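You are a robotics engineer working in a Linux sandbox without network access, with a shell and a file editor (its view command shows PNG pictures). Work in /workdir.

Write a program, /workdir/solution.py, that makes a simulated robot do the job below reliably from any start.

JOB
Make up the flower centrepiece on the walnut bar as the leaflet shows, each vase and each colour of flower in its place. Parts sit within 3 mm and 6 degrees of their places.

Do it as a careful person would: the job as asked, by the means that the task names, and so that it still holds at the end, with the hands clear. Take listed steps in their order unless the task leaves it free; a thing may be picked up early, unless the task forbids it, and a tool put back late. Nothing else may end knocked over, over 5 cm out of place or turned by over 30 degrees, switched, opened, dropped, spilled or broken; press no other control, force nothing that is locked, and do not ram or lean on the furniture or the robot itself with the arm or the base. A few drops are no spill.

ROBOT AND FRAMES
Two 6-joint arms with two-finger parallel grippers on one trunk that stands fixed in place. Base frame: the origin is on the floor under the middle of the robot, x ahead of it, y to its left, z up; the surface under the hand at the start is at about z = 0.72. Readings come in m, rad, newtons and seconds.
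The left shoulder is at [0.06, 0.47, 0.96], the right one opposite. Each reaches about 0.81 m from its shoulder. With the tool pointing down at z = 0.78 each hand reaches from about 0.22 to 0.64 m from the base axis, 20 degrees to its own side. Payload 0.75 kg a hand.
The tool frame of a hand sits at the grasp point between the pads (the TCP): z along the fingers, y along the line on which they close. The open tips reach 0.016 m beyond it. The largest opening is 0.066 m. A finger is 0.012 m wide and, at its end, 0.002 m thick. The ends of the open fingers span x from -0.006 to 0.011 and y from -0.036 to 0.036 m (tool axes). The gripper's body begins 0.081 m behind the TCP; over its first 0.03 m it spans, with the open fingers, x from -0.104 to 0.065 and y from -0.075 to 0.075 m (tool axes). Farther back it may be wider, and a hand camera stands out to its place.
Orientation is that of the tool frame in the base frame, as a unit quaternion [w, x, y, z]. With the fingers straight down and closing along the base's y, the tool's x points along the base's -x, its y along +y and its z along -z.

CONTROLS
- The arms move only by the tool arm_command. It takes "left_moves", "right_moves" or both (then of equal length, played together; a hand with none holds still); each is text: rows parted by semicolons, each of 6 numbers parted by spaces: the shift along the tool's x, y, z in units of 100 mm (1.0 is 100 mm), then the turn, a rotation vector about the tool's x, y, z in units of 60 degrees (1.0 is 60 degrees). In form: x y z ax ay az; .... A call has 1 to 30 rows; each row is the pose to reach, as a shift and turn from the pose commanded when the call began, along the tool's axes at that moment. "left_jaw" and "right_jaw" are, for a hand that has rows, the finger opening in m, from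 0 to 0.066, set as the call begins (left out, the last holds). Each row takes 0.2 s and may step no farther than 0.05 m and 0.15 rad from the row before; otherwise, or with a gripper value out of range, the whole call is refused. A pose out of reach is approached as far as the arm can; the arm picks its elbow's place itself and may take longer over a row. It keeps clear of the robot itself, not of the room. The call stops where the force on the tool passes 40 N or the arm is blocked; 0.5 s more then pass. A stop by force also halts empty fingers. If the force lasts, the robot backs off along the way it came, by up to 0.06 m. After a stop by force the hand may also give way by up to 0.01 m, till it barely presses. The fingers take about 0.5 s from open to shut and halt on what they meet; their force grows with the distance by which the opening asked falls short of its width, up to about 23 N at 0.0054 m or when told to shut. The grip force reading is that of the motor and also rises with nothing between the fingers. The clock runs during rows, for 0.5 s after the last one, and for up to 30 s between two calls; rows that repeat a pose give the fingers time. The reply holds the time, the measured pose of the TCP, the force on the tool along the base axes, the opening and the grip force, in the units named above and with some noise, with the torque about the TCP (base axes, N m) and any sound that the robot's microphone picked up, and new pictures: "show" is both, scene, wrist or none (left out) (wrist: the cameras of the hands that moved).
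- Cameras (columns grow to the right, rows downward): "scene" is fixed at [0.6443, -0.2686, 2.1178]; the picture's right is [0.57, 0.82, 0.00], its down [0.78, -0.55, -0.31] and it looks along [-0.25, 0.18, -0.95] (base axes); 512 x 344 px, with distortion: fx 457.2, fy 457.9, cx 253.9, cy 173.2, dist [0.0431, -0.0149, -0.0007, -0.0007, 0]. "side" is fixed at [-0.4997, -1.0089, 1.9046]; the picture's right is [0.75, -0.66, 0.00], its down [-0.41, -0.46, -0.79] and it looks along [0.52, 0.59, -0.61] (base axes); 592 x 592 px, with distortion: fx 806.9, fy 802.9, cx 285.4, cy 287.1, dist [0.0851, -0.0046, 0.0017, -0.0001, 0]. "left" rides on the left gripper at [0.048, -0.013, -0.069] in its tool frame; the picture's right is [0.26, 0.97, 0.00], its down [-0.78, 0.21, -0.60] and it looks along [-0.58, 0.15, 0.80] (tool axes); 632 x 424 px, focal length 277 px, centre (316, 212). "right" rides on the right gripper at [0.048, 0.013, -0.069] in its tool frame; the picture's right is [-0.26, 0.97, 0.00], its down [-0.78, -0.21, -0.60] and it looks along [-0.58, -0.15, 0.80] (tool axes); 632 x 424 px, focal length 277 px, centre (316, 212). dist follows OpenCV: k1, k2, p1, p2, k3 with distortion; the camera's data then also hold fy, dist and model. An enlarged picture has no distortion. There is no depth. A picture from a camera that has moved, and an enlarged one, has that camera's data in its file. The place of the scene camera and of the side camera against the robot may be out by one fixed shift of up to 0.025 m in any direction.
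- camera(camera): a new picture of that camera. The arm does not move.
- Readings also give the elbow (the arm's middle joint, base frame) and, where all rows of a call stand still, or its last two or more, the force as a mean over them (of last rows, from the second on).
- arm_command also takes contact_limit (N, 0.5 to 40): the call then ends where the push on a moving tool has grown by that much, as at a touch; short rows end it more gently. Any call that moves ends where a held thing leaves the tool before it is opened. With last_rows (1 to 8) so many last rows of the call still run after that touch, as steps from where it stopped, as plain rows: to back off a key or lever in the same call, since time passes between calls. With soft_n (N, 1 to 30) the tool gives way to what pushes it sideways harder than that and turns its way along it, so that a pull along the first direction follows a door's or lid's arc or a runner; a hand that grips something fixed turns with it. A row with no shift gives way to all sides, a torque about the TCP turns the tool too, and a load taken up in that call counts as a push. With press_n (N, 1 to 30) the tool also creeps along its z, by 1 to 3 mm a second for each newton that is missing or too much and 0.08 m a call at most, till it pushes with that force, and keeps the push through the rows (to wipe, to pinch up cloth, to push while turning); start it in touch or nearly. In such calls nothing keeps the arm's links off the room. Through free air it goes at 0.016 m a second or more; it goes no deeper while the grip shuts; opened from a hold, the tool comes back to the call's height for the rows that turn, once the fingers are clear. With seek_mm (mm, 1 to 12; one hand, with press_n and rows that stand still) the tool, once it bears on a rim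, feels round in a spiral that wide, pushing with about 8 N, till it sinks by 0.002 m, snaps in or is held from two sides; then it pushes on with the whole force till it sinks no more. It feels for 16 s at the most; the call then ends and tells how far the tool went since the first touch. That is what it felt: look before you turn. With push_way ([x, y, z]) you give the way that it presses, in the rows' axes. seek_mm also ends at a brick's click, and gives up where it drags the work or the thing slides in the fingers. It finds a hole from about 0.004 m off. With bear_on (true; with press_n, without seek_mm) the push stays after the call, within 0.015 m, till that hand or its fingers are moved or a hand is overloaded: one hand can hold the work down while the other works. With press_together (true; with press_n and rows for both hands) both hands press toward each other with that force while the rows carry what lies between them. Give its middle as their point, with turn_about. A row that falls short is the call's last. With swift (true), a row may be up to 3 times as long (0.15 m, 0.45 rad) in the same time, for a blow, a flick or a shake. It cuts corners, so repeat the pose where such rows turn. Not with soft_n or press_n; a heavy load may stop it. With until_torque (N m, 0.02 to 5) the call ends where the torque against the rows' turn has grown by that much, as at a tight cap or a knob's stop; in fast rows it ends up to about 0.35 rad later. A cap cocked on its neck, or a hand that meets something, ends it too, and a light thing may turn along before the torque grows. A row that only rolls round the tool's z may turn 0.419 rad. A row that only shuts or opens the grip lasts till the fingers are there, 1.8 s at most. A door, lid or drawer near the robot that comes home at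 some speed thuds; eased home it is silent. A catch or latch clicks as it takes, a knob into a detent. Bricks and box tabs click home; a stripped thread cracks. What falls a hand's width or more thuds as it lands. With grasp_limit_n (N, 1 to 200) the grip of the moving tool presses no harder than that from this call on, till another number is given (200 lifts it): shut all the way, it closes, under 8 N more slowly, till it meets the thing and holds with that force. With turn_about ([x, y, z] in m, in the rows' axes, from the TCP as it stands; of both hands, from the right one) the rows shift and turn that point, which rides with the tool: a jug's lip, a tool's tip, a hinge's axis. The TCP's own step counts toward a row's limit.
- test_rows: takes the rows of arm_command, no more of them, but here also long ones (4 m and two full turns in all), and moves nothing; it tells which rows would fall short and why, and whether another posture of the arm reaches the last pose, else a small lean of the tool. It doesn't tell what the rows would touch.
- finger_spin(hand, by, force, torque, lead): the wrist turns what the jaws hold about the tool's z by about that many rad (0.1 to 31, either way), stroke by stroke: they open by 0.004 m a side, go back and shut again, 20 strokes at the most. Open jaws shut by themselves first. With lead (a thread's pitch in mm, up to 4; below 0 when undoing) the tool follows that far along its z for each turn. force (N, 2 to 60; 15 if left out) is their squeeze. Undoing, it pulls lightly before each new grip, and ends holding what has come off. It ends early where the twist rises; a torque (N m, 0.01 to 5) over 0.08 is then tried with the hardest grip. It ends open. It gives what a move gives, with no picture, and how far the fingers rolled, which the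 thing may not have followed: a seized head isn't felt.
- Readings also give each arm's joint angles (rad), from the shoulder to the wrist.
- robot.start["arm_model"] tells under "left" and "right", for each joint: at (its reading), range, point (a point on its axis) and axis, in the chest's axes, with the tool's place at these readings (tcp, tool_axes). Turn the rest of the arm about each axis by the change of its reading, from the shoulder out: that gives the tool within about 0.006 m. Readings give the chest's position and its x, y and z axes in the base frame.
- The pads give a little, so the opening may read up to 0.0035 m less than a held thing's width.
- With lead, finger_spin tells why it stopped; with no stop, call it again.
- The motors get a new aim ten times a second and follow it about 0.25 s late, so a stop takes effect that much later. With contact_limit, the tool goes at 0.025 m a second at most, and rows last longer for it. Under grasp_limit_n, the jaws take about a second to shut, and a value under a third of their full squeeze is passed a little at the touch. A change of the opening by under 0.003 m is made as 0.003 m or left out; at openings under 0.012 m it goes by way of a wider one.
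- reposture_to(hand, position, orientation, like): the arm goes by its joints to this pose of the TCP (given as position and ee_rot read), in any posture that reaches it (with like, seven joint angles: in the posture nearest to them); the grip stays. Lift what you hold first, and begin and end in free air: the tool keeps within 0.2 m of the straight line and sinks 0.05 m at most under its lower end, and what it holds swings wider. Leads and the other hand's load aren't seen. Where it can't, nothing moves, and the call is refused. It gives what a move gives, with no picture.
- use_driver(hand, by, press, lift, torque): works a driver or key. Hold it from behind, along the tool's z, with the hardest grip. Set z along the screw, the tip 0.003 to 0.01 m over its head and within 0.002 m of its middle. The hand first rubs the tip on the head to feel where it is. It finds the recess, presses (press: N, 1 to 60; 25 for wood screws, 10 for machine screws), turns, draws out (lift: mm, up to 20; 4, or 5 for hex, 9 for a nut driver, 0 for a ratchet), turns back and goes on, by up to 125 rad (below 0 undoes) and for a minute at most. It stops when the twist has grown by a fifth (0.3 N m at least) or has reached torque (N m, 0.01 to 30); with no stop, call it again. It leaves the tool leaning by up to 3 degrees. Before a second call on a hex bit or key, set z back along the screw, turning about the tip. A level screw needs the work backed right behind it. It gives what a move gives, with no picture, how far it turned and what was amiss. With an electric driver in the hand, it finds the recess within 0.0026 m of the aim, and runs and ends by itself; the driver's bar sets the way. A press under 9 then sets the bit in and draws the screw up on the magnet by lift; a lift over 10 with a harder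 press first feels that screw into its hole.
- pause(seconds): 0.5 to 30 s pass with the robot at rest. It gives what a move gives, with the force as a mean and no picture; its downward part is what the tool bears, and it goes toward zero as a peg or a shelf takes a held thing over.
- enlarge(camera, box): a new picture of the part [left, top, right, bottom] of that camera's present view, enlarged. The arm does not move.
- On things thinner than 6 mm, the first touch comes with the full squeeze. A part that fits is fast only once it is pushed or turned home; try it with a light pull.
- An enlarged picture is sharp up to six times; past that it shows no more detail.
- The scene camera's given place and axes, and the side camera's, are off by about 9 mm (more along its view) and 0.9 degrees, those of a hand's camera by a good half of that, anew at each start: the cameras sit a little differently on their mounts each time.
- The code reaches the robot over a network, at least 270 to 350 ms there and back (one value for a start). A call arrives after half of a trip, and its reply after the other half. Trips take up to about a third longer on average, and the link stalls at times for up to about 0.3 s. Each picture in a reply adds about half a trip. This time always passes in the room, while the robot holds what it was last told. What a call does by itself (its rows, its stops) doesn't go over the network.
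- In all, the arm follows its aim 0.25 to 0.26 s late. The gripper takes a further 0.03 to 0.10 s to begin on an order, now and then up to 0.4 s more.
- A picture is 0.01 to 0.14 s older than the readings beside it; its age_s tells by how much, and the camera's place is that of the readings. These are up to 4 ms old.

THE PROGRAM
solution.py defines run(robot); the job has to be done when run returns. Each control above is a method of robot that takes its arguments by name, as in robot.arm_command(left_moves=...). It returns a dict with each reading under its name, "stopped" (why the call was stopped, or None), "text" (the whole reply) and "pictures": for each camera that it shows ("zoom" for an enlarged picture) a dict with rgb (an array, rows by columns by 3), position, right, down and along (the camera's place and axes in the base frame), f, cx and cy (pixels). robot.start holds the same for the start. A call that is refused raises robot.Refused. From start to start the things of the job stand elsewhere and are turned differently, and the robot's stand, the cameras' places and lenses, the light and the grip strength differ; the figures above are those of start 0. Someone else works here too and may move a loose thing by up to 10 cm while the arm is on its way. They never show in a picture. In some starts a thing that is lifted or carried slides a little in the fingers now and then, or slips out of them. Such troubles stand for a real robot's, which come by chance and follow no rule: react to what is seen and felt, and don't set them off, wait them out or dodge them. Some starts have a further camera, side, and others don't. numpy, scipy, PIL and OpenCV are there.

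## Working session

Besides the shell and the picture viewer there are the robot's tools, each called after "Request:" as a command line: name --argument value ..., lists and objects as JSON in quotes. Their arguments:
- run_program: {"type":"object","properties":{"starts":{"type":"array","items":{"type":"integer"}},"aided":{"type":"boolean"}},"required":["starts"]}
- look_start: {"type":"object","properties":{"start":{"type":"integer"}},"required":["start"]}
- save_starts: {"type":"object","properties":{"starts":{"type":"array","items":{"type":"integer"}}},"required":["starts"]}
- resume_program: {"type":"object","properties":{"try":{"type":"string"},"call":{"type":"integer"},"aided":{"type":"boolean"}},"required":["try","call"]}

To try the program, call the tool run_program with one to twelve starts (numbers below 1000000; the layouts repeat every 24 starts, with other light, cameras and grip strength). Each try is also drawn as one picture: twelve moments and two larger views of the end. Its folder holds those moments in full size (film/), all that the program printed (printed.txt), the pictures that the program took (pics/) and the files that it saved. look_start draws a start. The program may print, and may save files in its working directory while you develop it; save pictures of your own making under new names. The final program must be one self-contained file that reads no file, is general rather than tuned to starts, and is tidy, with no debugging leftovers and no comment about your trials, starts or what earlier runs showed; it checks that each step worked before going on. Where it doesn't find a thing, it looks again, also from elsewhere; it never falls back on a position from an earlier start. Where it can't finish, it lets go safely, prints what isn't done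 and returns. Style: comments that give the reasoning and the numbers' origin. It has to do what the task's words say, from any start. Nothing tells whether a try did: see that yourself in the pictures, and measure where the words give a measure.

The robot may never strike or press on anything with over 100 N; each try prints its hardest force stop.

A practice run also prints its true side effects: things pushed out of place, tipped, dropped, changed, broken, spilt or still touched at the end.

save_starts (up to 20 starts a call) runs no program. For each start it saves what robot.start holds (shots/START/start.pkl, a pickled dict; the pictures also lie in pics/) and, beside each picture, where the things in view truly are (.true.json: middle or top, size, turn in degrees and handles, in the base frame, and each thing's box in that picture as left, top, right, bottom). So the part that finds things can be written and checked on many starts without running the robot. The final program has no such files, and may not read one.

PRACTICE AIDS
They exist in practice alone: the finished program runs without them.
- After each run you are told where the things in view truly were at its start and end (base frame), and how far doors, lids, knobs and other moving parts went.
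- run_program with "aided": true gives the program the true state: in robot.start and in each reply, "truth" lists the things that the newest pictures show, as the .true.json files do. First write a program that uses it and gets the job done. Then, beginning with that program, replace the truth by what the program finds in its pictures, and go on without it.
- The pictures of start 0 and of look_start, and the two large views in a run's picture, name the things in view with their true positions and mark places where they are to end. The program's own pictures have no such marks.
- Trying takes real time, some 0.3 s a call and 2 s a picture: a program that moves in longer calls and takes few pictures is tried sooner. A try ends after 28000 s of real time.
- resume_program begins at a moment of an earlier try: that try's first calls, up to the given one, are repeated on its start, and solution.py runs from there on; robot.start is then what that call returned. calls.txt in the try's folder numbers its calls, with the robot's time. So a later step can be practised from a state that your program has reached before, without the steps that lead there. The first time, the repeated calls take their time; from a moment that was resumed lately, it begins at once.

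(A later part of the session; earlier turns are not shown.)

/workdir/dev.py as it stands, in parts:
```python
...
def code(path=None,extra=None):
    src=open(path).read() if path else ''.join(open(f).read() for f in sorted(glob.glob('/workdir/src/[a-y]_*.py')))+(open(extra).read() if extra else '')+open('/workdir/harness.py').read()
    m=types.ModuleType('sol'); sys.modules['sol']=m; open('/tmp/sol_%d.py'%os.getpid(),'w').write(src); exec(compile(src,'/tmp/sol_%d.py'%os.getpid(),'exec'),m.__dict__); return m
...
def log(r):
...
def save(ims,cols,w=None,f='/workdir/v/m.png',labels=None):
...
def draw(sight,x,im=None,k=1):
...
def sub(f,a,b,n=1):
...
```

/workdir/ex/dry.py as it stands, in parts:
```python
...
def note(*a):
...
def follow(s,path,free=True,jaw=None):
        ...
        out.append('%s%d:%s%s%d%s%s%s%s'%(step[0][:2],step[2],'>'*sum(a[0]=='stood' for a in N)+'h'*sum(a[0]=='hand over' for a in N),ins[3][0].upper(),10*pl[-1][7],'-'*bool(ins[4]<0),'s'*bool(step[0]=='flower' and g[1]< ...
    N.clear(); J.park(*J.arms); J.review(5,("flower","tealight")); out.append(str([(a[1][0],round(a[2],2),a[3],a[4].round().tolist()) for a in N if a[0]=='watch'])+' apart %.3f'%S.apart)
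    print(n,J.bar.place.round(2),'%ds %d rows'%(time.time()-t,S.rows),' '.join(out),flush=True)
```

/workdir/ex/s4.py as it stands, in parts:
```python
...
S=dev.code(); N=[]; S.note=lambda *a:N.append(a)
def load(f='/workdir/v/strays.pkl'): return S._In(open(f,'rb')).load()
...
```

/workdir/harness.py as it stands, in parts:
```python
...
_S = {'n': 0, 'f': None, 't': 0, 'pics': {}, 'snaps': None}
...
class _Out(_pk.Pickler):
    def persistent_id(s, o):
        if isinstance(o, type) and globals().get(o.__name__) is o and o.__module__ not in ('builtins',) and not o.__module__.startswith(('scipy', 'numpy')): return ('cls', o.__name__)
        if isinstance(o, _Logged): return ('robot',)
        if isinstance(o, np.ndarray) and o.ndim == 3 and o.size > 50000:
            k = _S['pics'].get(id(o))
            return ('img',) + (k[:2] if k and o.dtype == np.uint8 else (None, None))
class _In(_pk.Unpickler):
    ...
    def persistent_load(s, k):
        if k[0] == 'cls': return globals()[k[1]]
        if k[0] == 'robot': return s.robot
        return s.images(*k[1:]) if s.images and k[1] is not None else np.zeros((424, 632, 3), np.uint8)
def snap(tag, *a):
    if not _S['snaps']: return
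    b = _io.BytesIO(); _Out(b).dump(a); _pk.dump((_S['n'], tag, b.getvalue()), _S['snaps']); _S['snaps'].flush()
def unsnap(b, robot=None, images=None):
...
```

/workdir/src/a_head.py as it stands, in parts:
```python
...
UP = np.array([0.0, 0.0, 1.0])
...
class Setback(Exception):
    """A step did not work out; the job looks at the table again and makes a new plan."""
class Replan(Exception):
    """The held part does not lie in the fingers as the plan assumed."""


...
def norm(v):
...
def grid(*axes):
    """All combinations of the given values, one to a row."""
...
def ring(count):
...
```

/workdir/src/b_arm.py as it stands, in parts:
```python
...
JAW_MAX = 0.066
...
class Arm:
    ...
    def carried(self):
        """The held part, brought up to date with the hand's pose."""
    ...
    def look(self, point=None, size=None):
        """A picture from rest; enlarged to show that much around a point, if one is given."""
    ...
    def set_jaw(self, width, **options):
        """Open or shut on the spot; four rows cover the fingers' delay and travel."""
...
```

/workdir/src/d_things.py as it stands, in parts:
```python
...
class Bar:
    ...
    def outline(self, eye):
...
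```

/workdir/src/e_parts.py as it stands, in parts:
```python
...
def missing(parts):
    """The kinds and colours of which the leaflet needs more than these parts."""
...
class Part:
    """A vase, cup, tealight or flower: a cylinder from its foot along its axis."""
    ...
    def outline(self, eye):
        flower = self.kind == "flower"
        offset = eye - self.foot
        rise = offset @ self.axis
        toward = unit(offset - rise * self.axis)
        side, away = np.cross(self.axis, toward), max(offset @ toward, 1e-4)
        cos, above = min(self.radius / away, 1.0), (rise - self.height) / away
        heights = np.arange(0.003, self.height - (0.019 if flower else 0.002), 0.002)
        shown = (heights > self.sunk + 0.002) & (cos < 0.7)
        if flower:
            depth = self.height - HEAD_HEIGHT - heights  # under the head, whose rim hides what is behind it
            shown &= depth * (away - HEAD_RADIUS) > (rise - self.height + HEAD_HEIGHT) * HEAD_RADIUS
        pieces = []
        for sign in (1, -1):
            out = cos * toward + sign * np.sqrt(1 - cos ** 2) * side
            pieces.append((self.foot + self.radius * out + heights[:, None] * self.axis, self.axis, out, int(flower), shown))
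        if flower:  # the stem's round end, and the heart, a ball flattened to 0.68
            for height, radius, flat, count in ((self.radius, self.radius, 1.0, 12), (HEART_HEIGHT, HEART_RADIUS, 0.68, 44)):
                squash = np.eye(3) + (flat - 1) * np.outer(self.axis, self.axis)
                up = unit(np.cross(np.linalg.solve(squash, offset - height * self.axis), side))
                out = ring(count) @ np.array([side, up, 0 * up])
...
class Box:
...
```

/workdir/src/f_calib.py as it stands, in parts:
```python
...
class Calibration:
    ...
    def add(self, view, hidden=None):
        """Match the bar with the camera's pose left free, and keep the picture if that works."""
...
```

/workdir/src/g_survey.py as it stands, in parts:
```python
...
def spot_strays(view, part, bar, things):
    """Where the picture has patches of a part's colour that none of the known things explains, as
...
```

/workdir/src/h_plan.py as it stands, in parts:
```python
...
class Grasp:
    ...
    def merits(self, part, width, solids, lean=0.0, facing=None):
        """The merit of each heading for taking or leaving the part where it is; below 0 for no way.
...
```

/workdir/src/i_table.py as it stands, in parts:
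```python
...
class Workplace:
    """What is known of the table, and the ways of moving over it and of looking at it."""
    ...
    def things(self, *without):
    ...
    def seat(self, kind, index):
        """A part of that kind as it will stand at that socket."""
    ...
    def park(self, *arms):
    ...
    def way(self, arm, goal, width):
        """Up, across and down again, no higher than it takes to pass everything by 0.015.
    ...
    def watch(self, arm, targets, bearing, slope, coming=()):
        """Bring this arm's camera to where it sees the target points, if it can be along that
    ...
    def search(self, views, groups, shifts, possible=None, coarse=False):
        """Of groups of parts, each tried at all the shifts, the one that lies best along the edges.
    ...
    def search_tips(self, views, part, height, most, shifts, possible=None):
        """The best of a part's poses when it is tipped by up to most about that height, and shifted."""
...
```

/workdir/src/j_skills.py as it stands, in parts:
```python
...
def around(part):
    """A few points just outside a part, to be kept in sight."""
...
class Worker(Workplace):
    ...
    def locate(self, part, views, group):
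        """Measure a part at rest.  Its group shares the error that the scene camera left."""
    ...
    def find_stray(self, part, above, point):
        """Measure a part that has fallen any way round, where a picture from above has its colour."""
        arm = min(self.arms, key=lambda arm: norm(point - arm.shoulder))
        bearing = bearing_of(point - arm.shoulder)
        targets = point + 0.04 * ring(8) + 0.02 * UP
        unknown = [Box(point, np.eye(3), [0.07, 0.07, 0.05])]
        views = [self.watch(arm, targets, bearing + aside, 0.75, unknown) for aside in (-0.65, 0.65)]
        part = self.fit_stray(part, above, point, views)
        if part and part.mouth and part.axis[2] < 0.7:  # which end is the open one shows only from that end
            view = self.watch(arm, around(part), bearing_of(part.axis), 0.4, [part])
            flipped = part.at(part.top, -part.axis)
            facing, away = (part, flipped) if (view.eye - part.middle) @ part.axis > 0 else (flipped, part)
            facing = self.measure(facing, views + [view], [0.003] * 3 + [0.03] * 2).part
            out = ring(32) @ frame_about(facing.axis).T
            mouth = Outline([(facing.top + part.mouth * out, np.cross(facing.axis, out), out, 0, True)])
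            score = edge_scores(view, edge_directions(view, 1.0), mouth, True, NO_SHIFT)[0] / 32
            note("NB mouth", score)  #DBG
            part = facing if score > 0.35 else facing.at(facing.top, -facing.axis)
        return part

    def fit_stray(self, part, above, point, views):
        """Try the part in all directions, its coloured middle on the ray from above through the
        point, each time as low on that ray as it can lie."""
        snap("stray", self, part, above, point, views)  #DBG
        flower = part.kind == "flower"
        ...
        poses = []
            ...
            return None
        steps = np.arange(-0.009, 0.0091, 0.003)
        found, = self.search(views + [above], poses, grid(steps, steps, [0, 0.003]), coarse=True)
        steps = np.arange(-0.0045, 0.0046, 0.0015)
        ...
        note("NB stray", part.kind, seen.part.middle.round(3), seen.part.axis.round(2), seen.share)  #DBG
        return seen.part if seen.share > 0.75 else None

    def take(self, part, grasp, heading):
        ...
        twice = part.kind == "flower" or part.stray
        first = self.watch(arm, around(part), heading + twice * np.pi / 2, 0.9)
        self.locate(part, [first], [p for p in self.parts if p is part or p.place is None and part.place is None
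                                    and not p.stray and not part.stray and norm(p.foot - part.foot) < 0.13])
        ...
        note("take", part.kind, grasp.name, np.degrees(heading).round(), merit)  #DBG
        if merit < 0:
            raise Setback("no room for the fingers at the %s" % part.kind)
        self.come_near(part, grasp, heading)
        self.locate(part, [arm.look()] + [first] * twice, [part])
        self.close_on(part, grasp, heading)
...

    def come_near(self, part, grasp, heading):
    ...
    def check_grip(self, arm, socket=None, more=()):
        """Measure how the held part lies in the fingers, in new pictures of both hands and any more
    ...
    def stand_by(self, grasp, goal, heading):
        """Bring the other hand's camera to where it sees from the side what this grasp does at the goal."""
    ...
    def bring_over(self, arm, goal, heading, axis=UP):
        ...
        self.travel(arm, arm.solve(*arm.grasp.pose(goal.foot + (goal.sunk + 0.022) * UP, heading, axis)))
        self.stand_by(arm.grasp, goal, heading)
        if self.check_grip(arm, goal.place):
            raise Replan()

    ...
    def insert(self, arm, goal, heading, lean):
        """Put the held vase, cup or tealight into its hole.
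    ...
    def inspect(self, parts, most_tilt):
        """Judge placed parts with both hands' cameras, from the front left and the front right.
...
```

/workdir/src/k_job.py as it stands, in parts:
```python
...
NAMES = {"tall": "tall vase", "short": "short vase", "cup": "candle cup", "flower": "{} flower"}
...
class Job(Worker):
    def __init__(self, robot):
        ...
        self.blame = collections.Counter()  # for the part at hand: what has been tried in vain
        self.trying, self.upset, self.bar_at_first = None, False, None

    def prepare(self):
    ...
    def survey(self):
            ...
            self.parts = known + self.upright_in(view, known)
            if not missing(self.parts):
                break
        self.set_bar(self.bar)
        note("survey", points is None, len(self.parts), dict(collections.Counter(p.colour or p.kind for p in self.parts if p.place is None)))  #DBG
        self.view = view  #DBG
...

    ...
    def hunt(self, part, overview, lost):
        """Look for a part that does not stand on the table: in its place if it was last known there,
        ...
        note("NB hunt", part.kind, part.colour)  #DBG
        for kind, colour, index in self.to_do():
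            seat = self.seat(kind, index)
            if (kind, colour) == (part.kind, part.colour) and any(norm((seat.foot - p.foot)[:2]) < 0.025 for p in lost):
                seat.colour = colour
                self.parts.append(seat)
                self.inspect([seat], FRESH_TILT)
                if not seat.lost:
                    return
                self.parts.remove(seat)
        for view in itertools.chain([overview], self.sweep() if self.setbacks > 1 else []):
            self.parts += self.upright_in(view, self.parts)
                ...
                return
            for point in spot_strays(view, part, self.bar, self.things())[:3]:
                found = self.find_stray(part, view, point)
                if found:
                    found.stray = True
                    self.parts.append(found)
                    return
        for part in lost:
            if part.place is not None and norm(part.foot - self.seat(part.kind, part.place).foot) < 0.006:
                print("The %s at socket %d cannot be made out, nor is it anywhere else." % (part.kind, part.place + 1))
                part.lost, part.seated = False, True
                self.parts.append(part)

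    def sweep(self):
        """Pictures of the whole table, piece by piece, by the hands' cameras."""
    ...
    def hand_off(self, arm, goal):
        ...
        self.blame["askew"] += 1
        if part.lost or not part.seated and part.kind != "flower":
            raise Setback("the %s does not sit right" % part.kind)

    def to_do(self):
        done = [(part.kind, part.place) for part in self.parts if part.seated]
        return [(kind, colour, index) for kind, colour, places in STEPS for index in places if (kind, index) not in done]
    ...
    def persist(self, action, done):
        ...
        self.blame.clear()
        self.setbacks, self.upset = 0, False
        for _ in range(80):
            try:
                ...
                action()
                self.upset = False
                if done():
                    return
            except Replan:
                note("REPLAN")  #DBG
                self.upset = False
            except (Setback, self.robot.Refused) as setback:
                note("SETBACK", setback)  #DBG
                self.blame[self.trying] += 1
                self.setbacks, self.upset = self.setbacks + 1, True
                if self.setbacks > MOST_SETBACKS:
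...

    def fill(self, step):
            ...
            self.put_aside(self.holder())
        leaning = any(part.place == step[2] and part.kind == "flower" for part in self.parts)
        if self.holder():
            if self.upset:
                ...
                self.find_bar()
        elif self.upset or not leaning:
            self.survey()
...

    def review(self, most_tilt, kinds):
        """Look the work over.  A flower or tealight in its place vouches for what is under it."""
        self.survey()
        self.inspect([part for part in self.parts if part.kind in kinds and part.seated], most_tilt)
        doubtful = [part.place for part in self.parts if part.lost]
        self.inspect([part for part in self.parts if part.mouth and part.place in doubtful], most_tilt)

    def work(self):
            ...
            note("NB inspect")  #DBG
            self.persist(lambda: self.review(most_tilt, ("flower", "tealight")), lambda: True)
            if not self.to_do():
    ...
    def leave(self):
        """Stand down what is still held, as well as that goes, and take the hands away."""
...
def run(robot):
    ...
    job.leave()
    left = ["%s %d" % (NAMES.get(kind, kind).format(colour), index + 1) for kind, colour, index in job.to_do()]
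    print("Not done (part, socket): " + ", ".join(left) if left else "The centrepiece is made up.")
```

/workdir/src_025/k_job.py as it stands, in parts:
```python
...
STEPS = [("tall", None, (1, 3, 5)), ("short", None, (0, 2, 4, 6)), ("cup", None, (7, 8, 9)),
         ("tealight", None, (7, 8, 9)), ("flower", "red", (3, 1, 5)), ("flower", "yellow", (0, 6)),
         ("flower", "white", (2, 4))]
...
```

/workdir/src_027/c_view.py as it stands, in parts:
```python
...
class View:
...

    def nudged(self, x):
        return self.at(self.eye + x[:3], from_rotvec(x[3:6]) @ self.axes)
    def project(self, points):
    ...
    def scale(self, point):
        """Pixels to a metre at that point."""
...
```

View /workdir/v/m.png

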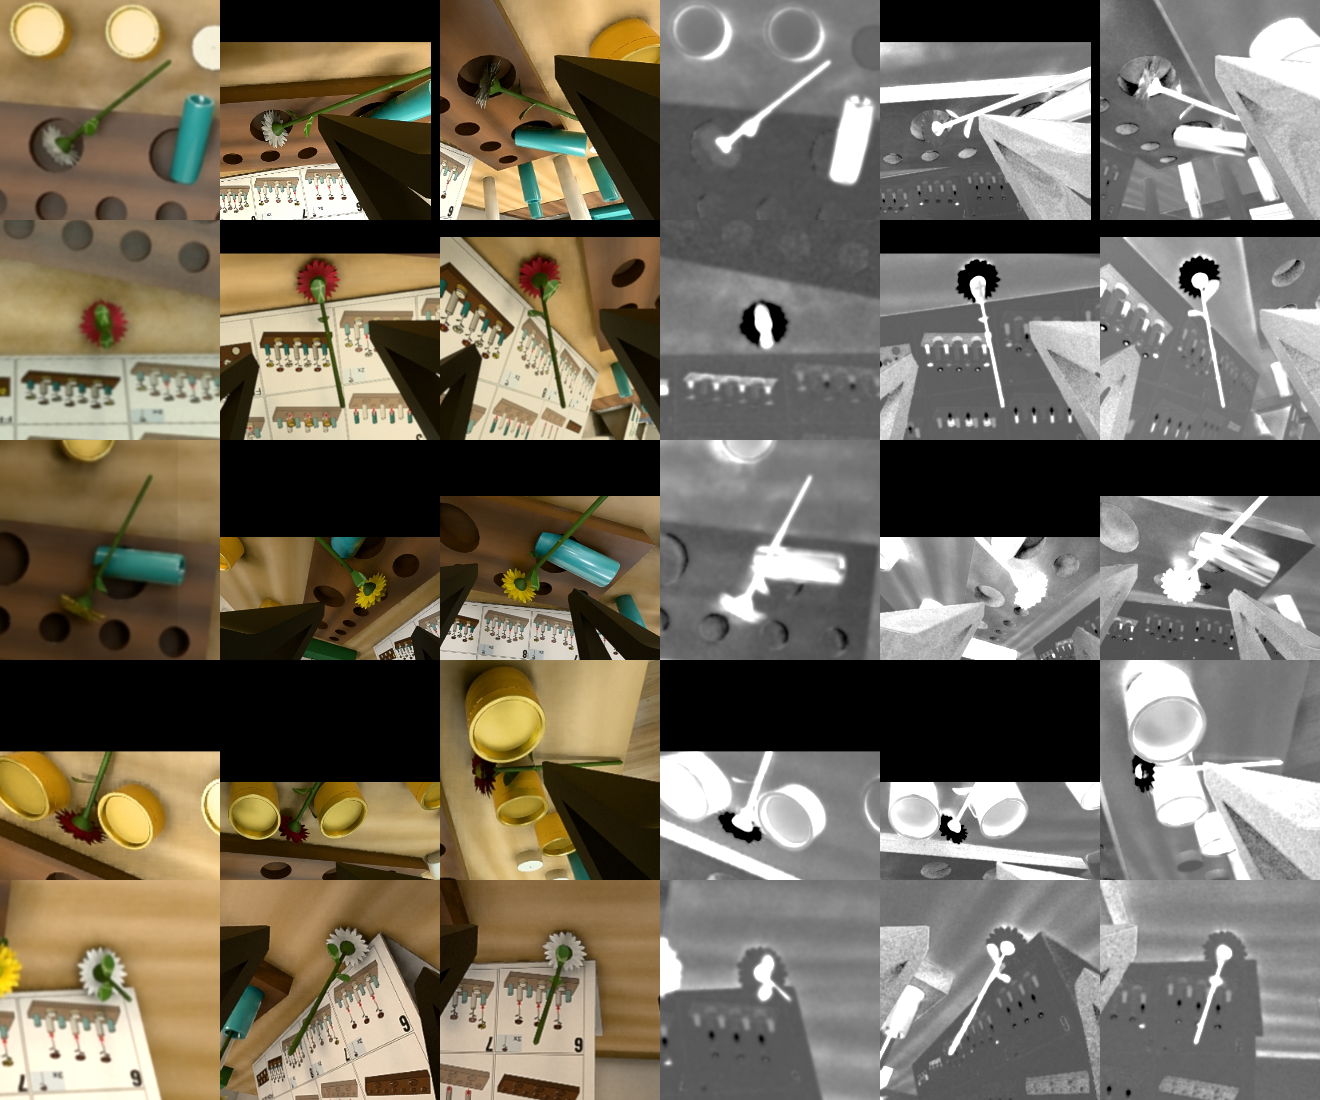

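```bash
cd /workdir; python3 - <<'E'
import dev
dev.sub('src/c_view.py','''    def nudged(self, x):''','''    def by_green(self):
        """The same view in greys, the darker the greener: a stem shows even on walnut, grain does not."""
        other = copy.copy(self)
        excess = np.log(self.smooth + 12) @ np.array([-1, 2, -1], np.float32)
        other.smooth = np.dstack([160 * np.exp(-0.25 * np.clip(excess, -0.1, 0.8))] * 3)
        return other

    def nudged(self, x):''')
dev.sub('src/j_skills.py','''        steps = np.arange(-0.009, 0.0091, 0.003)
        found, = self.search(views + [above], poses''','''        if flower:
            above, *views = [view.by_green() for view in [above] + views]
        steps = np.arange(-0.009, 0.0091, 0.003)
        found, = self.search(views + [above], poses''')
E
cat > ex/s5.py <<'E'
import sys; sys.path.insert(0,'/workdir'); sys.path.insert(0,'/workdir/ex')
from s4 import *
ims=[]; D=load(); 
for i in (map(int,sys.argv[1:]) if sys.argv[1:] else range(len(D))):
    r,n,J,part,above,point,views,T=D[i]; N.clear(); t=time.time()
    J.fit_stray(part,above,point,views); m=[a for a in N if a[0]=='NB stray'][0]; c=np.array(T['centre'])
    print(i,r,n,'err',(1000*(m[2]-c)).round(),'tilt',T['tilt'],np.degrees(np.arccos(m[3][2])).round(),'share %.2f'%m[4],[a[2] for a in N if a[0]=='measure'],'%.0fs'%(time.time()-t))
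    sights,x=S._S['last'][:2]
    for sg,v in zip(sights,views):
        v2,th=sg.model(x); im=v.rgb.copy(); px=v2.project(th.outline(v2.eye).points)
        im=dev.draw(sg,x,cv2.resize(im,None,fx=2,fy=2),2); p=v.project(c)*2; g=300/(.19*v.scale(c))/2
        ims.append(cv2.warpAffine(im,np.array([[g,0,150-g*p[0]],[0,g,150-g*p[1]]]),(300,300)))
dev.save(ims,4)
E
python3 ex/s5.py
```

```text
0 026_start25 161 err [-2.  3. -2.] tilt 106 90.0 share 0.66 [[[59, 110], [69, 77]]] 16s
1 026_start25 270 err [-10.  -7.  15.] tilt 102 97.0 share 0.26 [[[10, 34], [0, 4]]] 16s
2 026_start38 137 err [ 1. -3.  0.] tilt 180 180.0 share 0.53 [[[61, 118], [65, 118]]] 15s
3 026_start38 262 err [ 0. -2.  0.] tilt 180 180.0 share 0.52 [[[57, 118], [65, 118]]] 15s
4 026_start39 136 err [-5.  3.  2.] tilt 91 92.0 share 0.36 [[[19, 52], [32, 88]]] 17s
5 026_start46 215 err [-5. -7. -1.] tilt 84 84.0 share 0.92 [[[138, 152], [47, 49]]] 19s
6 026_start46 329 err [-3. -6.  3.] tilt 82 84.0 share 0.64 [[[23, 35], [31, 50]]] 17s
7 027_start43 1126 err [1. 2. 0.] tilt 97 93.0 share 0.90 [[[66, 66], [113, 133]]] 22s
8 027_start63 1149 err [-5.  3. -1.] tilt 167 166.0 share 0.82 [[[109, 118], [85, 118]]] 20s
9 027_start63 1259 err [-5.  4.  0.] tilt 167 166.0 share 0.81 [[[104, 118], [88, 118]]] 21s
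```

View /workdir/v/m.png

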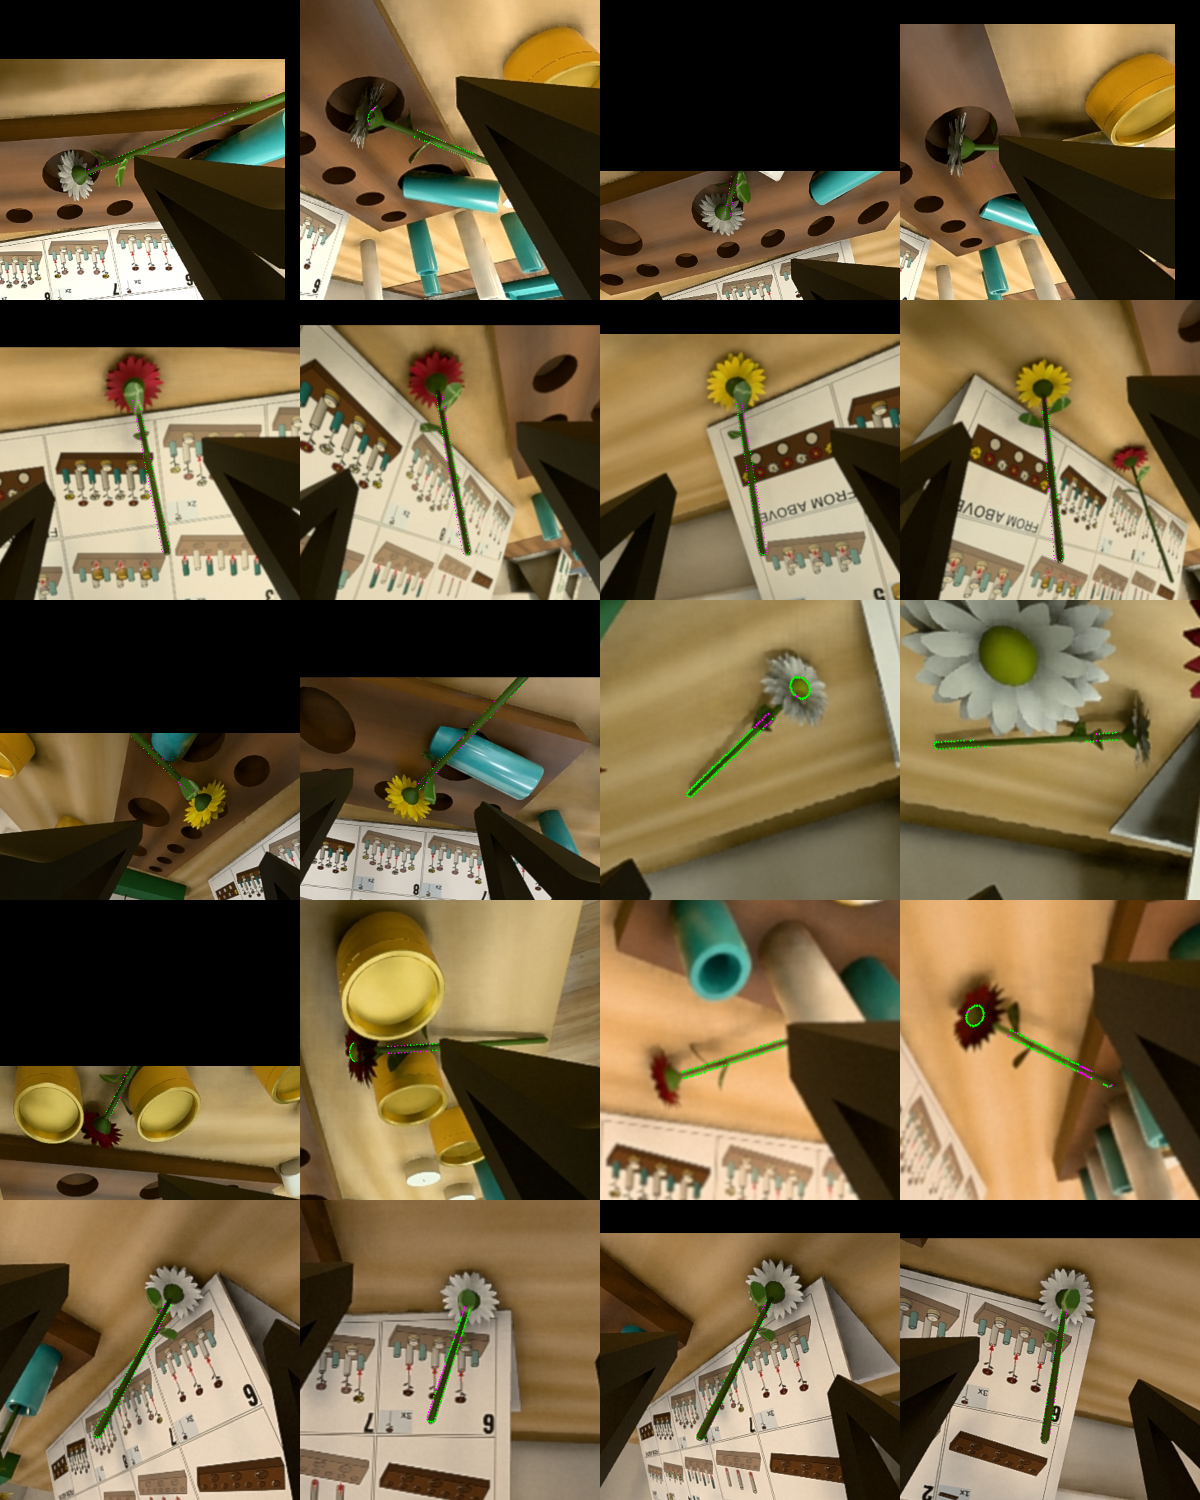

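```bash
cd /workdir; python3 - <<'E'
import dev
dev.sub('src/j_skills.py','''        if flower:
            above, *views = [view.by_green() for view in [above] + views]
        steps = np.arange(-0.009, 0.0091, 0.003)
        found, = self.search(views + [above], poses, grid(steps, steps, [0, 0.003]), coarse=True)
        steps = np.arange(-0.0045, 0.0046, 0.0015)
        found = self.search_tips(views, part.at''','''        telling = [view.by_green() if flower else view for view in views + [above]]
        steps = np.arange(-0.009, 0.0091, 0.003)
        found, = self.search(telling, poses, grid(steps, steps, [0, 0.003]), coarse=True)
        steps = np.arange(-0.0045, 0.0046, 0.0015)
        found = self.search_tips(telling[:-1], part.at''')
E
python3 ex/s5.py
```

```text
0 026_start25 161 err [ 0.  4. -5.] tilt 106 88.0 share 0.57 [[[56, 116], [67, 101]]] 18s
1 026_start25 270 err [-10.  -7.  15.] tilt 102 97.0 share 0.55 [[[21, 34], [0, 4]]] 16s
2 026_start38 137 err [ 1. -2.  0.] tilt 180 180.0 share 0.91 [[[103, 118], [112, 118]]] 14s
3 026_start38 262 err [ 0. -2.  0.] tilt 180 180.0 share 0.93 [[[106, 118], [113, 118]]] 15s
4 026_start39 136 err [-5.  4.  0.] tilt 91 91.0 share 0.73 [[[35, 52], [66, 87]]] 13s
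5 026_start46 215 err [-5. -7. -2.] tilt 84 84.0 share 0.93 [[[141, 152], [46, 49]]] 15s
6 026_start46 329 err [-1. -7.  3.] tilt 82 85.0 share 0.67 [[[27, 37], [33, 52]]] 14s
7 027_start43 1126 err [ 2.  3. -2.] tilt 97 93.0 share 0.93 [[[66, 66], [119, 133]]] 17s
8 027_start63 1149 err [-5.  3.  0.] tilt 167 166.0 share 0.96 [[[111, 118], [115, 118]]] 16s
9 027_start63 1259 err [-5.  4.  0.] tilt 167 166.0 share 0.94 [[[112, 118], [109, 118]]] 16s
```

```bash
cd /workdir; python3 - <<'E'
import dev
sub=dev.sub
sub('src/a_head.py','"""The held part does not lie in the fingers as the plan assumed."""','"""What has just been measured is not as the plan assumed."""')
sub('src/j_skills.py','''        targets = point + 0.04 * ring(8) + 0.02 * UP
        unknown = [Box(point, np.eye(3), [0.07, 0.07, 0.05])]
''','''        reach = part.height - 0.01 if part.kind == "flower" else 0.06  # how far it may extend from there
        targets = point + np.vstack([0.7 * reach * ring(8), np.outer([0, 0, 0.5, 1], reach * UP)])
        unknown = [Box(point, np.eye(3), [0.8 * reach, 0.8 * reach, reach])]
''')
sub('src/j_skills.py',"return seen.part if seen.share > 0.75 else None","return seen.part if seen.share > (0.66 if flower else 0.75) else None")
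sub('src/j_skills.py','''        first = self.watch(arm, around(part), heading + twice * np.pi / 2, 0.9)
''','''        expected = grasp.merits(part, grasp.opening, self.things(part)).max()
        first = self.watch(arm, around(part), heading + twice * np.pi / 2, 0.9)
''')
sub('src/j_skills.py','''        if merit < 0:
            raise Setback("no room for the fingers at the %s" % part.kind)
        self.come_near(part, grasp, heading)
        self.locate(part, [arm.look()] + [first] * twice, [part])''','''        if merit < 0.5 * max(expected, 0):
            raise Replan()
        self.come_near(part, grasp, heading)
        self.locate(part, [arm.look()] + [first] * twice, [part])''')
sub('src/j_skills.py','''        self.stand_by(arm.grasp, goal, heading)
        if self.check_grip(arm, goal.place):''','''        arm.held.sunk = 0.0
        self.stand_by(arm.grasp, goal, heading)
        if self.check_grip(arm, goal.place):''')
sub('src/k_job.py','''        self.trying, self.upset, self.bar_at_first = None, False, None
''','''        self.trying, self.bar_at_first = None, None
        self.upset = self.informed = False  # whether the last move ended in a Setback, or in a Replan
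        self.in_order = None  # the last view from above in which no part was missing
        self.blanks = []  # where a fallen part has been looked for in vain
''')
sub('src/k_job.py','''            if not missing(self.parts):
                break
        self.set_bar''','''            if not missing(self.parts):
                self.in_order = view
                break
        self.set_bar''')
sub('src/k_job.py','''        for view in itertools.chain([overview], self.sweep() if self.setbacks > 1 else []):''','''        usual = spot_strays(self.in_order or overview, part, self.bar, [])  # such as glare, or the block's edges
        for view in itertools.chain([overview], self.sweep() if self.setbacks > 1 else []):''')
sub('src/k_job.py','''            for point in spot_strays(view, part, self.bar, self.things())[:3]:
                found = self.find_stray(part, view, point)
                if found:
                    found.stray = True
                    self.parts.append(found)
                    return
        for part in lost:
            if part.place is not None and norm(part.foot - self.seat(part.kind, part.place).foot) < 0.006:
                print("The %s at socket %d cannot be made out, nor is it anywhere else." % (part.kind, part.place + 1))
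                part.lost, part.seated = False, True
                self.parts.append(part)
''','''            points = spot_strays(view, part, self.bar, self.things())
            points.sort(key=lambda point: sum(norm(point - other) < 0.015 for other in usual * 2 + self.blanks))
            for point in points[:2]:
                self.blanks.append(point)
                found = self.find_stray(part, view, point)
                if found:
                    found.stray = True
                    self.parts.append(found)
                    return
        self.parts += lost  # to be looked for in their places again
''')
sub('src/k_job.py','''        if part.lost or not part.seated and part.kind != "flower":
            raise Setback("the %s does not sit right" % part.kind)
''','''        if part.lost or not part.seated and part.kind != "flower":
            raise Setback("the %s does not sit right" % part.kind)
        if not part.seated:
            raise Replan()
''')
sub('src/k_job.py','''        self.setbacks, self.upset = 0, False
''','''        self.setbacks, self.upset, self.informed = 0, False, False
''')
sub('src/k_job.py','''                self.upset = False
                if done():''','''                self.upset = self.informed = False
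                if done():''')
sub('src/k_job.py','''                note("REPLAN")  #DBG
                self.upset = False
''','''                note("REPLAN")  #DBG
                self.upset, self.informed = False, True
''')
sub('src/k_job.py','self.setbacks, self.upset = self.setbacks + 1, True','self.setbacks, self.upset, self.informed = self.setbacks + 1, True, False')
sub('src/k_job.py','''        leaning = any(part.place == step[2] and part.kind == "flower" for part in self.parts)
''','')
sub('src/k_job.py','elif self.upset or not leaning:','elif not self.informed:')
E
grep -n "lost" src/*.py | cut -c1-170
```

```text
src/e_parts.py:40:        self.lost = False  # whether it has turned out not to be where it is noted
src/j_skills.py:41:            part.lost = True
src/j_skills.py:114:            rider.lost |= part.mouth > 0 and not rider.mouth and rider.place is not None and rider.place == part.place
src/j_skills.py:359:        made out from three pairs of places is taken to be lost.
src/j_skills.py:376:                part.seated, part.lost = False, True
src/k_job.py:81:        lost = [part for part in self.parts if part.lost]
src/k_job.py:82:        known = [part for part in self.parts if not part.lost and (part.place is not None or part.stray)]
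src/k_job.py:97:                self.hunt(Part(kind, UP, colour=colour), view, [p for p in lost if (p.kind, p.colour) == (kind, colour)])
src/k_job.py:103:    def hunt(self, part, overview, lost):
src/k_job.py:109:            if (kind, colour) == (part.kind, part.colour) and any(norm((seat.foot - p.foot)[:2]) < 0.025 for p in lost):
src/k_job.py:113:                if not seat.lost:
src/k_job.py:130:        self.parts += lost  # to be looked for in their places again
src/k_job.py:364:        if part.lost or not part.seated and part.kind != "flower":
src/k_job.py:377:                note("NB lost", arm.held.kind, arm.carried().foot.round(3), arm.width)  #DBG
src/k_job.py:378:                arm.carried().lost = not self.other(arm).held
src/k_job.py:422:        doubtful = [part.place for part in self.parts if part.lost]
src/k_job.py:473:        arm.carried().lost = True
```

```bash
cd /workdir; python3 - <<'E'
import dev
sub=dev.sub
sub('src/k_job.py','''        self.blanks = []  # where a fallen part has been looked for in vain
''','''        self.lost = []  # the missing parts, as they were last known
        self.blanks = []  # where a fallen part has been looked for
        self.unsure = []  # parts that were put in their places but could not be made out there
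''')
sub('src/k_job.py','''        lost = [part for part in self.parts if part.lost]
''','''        self.lost += [part for part in self.parts if part.lost]
''')
sub('src/k_job.py','''                self.in_order = view
''','''                self.in_order, self.lost, self.blanks = view, [], []
''')
sub('src/k_job.py','''self.hunt(Part(kind, UP, colour=colour), view, [p for p in lost if (p.kind, p.colour) == (kind, colour)])''','''self.hunt(Part(kind, UP, colour=colour), view)''')
sub('src/k_job.py','def hunt(self, part, overview, lost):','def hunt(self, part, overview):')
sub('src/k_job.py','''        for kind, colour, index in self.to_do():
            seat = self.seat(kind, index)
            if (kind, colour) == (part.kind, part.colour) and any(norm((seat.foot - p.foot)[:2]) < 0.025 for p in lost):
                seat.colour = colour
                self.parts.append(seat)
                self.inspect([seat], FRESH_TILT)
                if not seat.lost:
                    return
                self.parts.remove(seat)
''','''        lost = [other for other in self.lost if (other.kind, other.colour) == (part.kind, part.colour)]
        for kind, colour, index in self.to_do():
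            seat = self.seat(kind, index)
            seat.colour = colour
            if any((other.kind, other.colour) == (kind, colour) and norm((seat.foot - other.foot)[:2]) < 0.025
                   for other in lost) and not any((p.kind, p.place) == (kind, index) for p in self.parts):
                self.parts.append(seat)
                self.inspect([seat], FRESH_TILT)
                if not seat.lost:
                    return
                self.parts.remove(seat)
''')
sub('src/k_job.py','''        self.parts += lost  # to be looked for in their places again
''','''        for part in lost * (self.setbacks > 3):  # it is nowhere else, so the work goes on round it
            if (part.kind, part.colour, part.place) in self.to_do():
                part.lost, part.seated = False, True
                self.parts.append(part)
                self.unsure.append(part)
                return
''')
sub('src/k_job.py','''        self.inspect([part for part in self.parts if part.kind in kinds and part.seated], most_tilt)
''','''        self.inspect([part for part in self.parts if not part.mouth and part.seated and part not in self.unsure], most_tilt)
''')
sub('src/k_job.py','def review(self, most_tilt, kinds):','def review(self, most_tilt):')
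sub('src/k_job.py','self.review(most_tilt, ("flower", "tealight"))','self.review(most_tilt)')
sub('ex/dry.py','J.review(5,("flower","tealight"))','J.review(5)')
sub('src/k_job.py','''    left = ["%s %d" % (NAMES.get(kind, kind).format(colour), index + 1) for kind, colour, index in job.to_do()]
    print("Not done (part, socket): " + ", ".join(left) if left else "The centrepiece is made up.")
''','''    unsure = [(part.kind, part.colour, part.place) for part in job.unsure]
    for state, steps in (("Not done", job.to_do()), ("Put there, but not seen there", unsure)):
        for kind, colour, index in steps:
            print("%s: the %s at socket %d." % (state, NAMES.get(kind, kind).format(colour), index + 1))
    if not job.to_do() and not unsure:
        print("The centrepiece is made up.")
''')
E
cat > ex/t11.py <<'E'


# mini job in which each kind is dropped once on its way
_MINI = [('tall', None, 3), ('short', None, 2), ('cup', None, 8), ('tealight', None, 8), ('flower', 'red', 3), ('flower', 'white', 2)]
def _to_do(self):
    done = [(part.kind, part.place) for part in self.parts if part.seated]
    return [s for s in _MINI if (s[0], s[2]) not in done]
Job.to_do = _to_do
_travel = Workplace.travel
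def _slippery(self, arm, goal, jaw=None):
    D = self.__dict__.setdefault('_d', [np.random.default_rng(int(abs(self.robot.start['left_position'][0]) * 1e4)), set()])
    p = arm.held
    if p and (p.kind, p.colour) not in D[1] and not self.other(arm).held:
        D[1].add((p.kind, p.colour))
        spare, path = self.way(arm, goal, arm.width)
        arm.follow(path[:max(2, int(len(path) * D[0].uniform(.1, .8)))])
        arm.set_jaw(arm.grasp.thickness + .008); arm.set_jaw(JAW_MAX)
        note('NB DROP', p.colour or p.kind, arm.carried().foot.round(2)); self.robot.pause(seconds=3)
        arm.width = 0.0
        raise Setback('drop')
    return _travel(self, arm, goal, jaw)
Workplace.travel = _slippery
_survey = Job.survey
def _told(self):
    if self.upset and 'truth' in self.robot.start:
        self.park(*self.arms)
        T = [t for t in self.robot.camera(camera='scene')['truth'] if t['tilt'] > 15 and 'leaflet' not in t['name'] and 'card' not in t['name']]
        T = str([(t['name'][:5], t['tilt'], t['centre']) for t in T])
        if T != self.__dict__.get('_T', '[]'): note('NB true', T)
        self._T = T
    _survey(self)
Job.survey = _told
_persist = Job.persist
def _go_on(self, action, done):
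    try: _persist(self, action, done)
    except Setback as e:
        if self.bar_at_first is None or not self.to_do(): raise
        step = self.to_do()[0]; note('NB GIVE UP', step); self.leave()
        _MINI.remove(step)
        if step[0] in ('tall', 'short', 'cup'): _MINI[:] = [s for s in _MINI if s[2] != step[2]]
        gone = [p for p in self.parts if p.stray]
        for i, (k, c, places) in enumerate(STEPS):
            if (k, c) in missing(self.parts): STEPS[i] = (k, c, places[:-1])
Job.persist = _go_on
MOST_SETBACKS = 6
LAST_TILTS = (9,)
Job.review = lambda *a: None
FRESH_TILT = 10
E
python3 - <<'E'
import dev
dev.sub('harness.py',"""            return ('img',) + (k""","""            if not k and _S.get('keep') and o.shape[1] > 1000 and any(o is v.rgb for v in _S['keep']): return ('png', cv2.imencode('.png', np.clip(o, 0, 255).astype(np.uint8))[1].tobytes())
            return ('img',) + (k""")
dev.sub('harness.py',"""        if k[0] == 'robot': return s.robot
""","""        if k[0] == 'robot': return s.robot
        if k[0] == 'png': return cv2.imdecode(np.frombuffer(k[1], np.uint8), 1)
""")
dev.sub('harness.py',"""    b = _io.BytesIO(); _Out""","""    _S['keep'] = [v for v in a if isinstance(v, View)]
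    b = _io.BytesIO(); _Out""")
E
OMP_NUM_THREADS=1 timeout 550 python3 ex/dry.py 7; python3 build.py dev; rm -rf src_028; cp -r src src_028
```

```text
7 [ 0.59 -0.03 -1.76] 63s 5269 rows ta1:L6 ta3:L4 ta5:>R9 sh0:L6 sh2:L4 sh4:>R4 sh6:>R9 cu7:L6 cu8:R6 cu9:R8 te7:L6 te8:R6 te9:>R7 fl3:R6 fl1:hL8 fl5:R9 fl0:hL7 fl6:R8 fl2:hL5 fl4:R5 [('l', np.float64(0.7), np.float64(0.17), [4.0, 28.0]), ('r', np.float64(0.58), np.float64(0.26), [-3.0, 28.0])] apart 0.012
2544 lines
```

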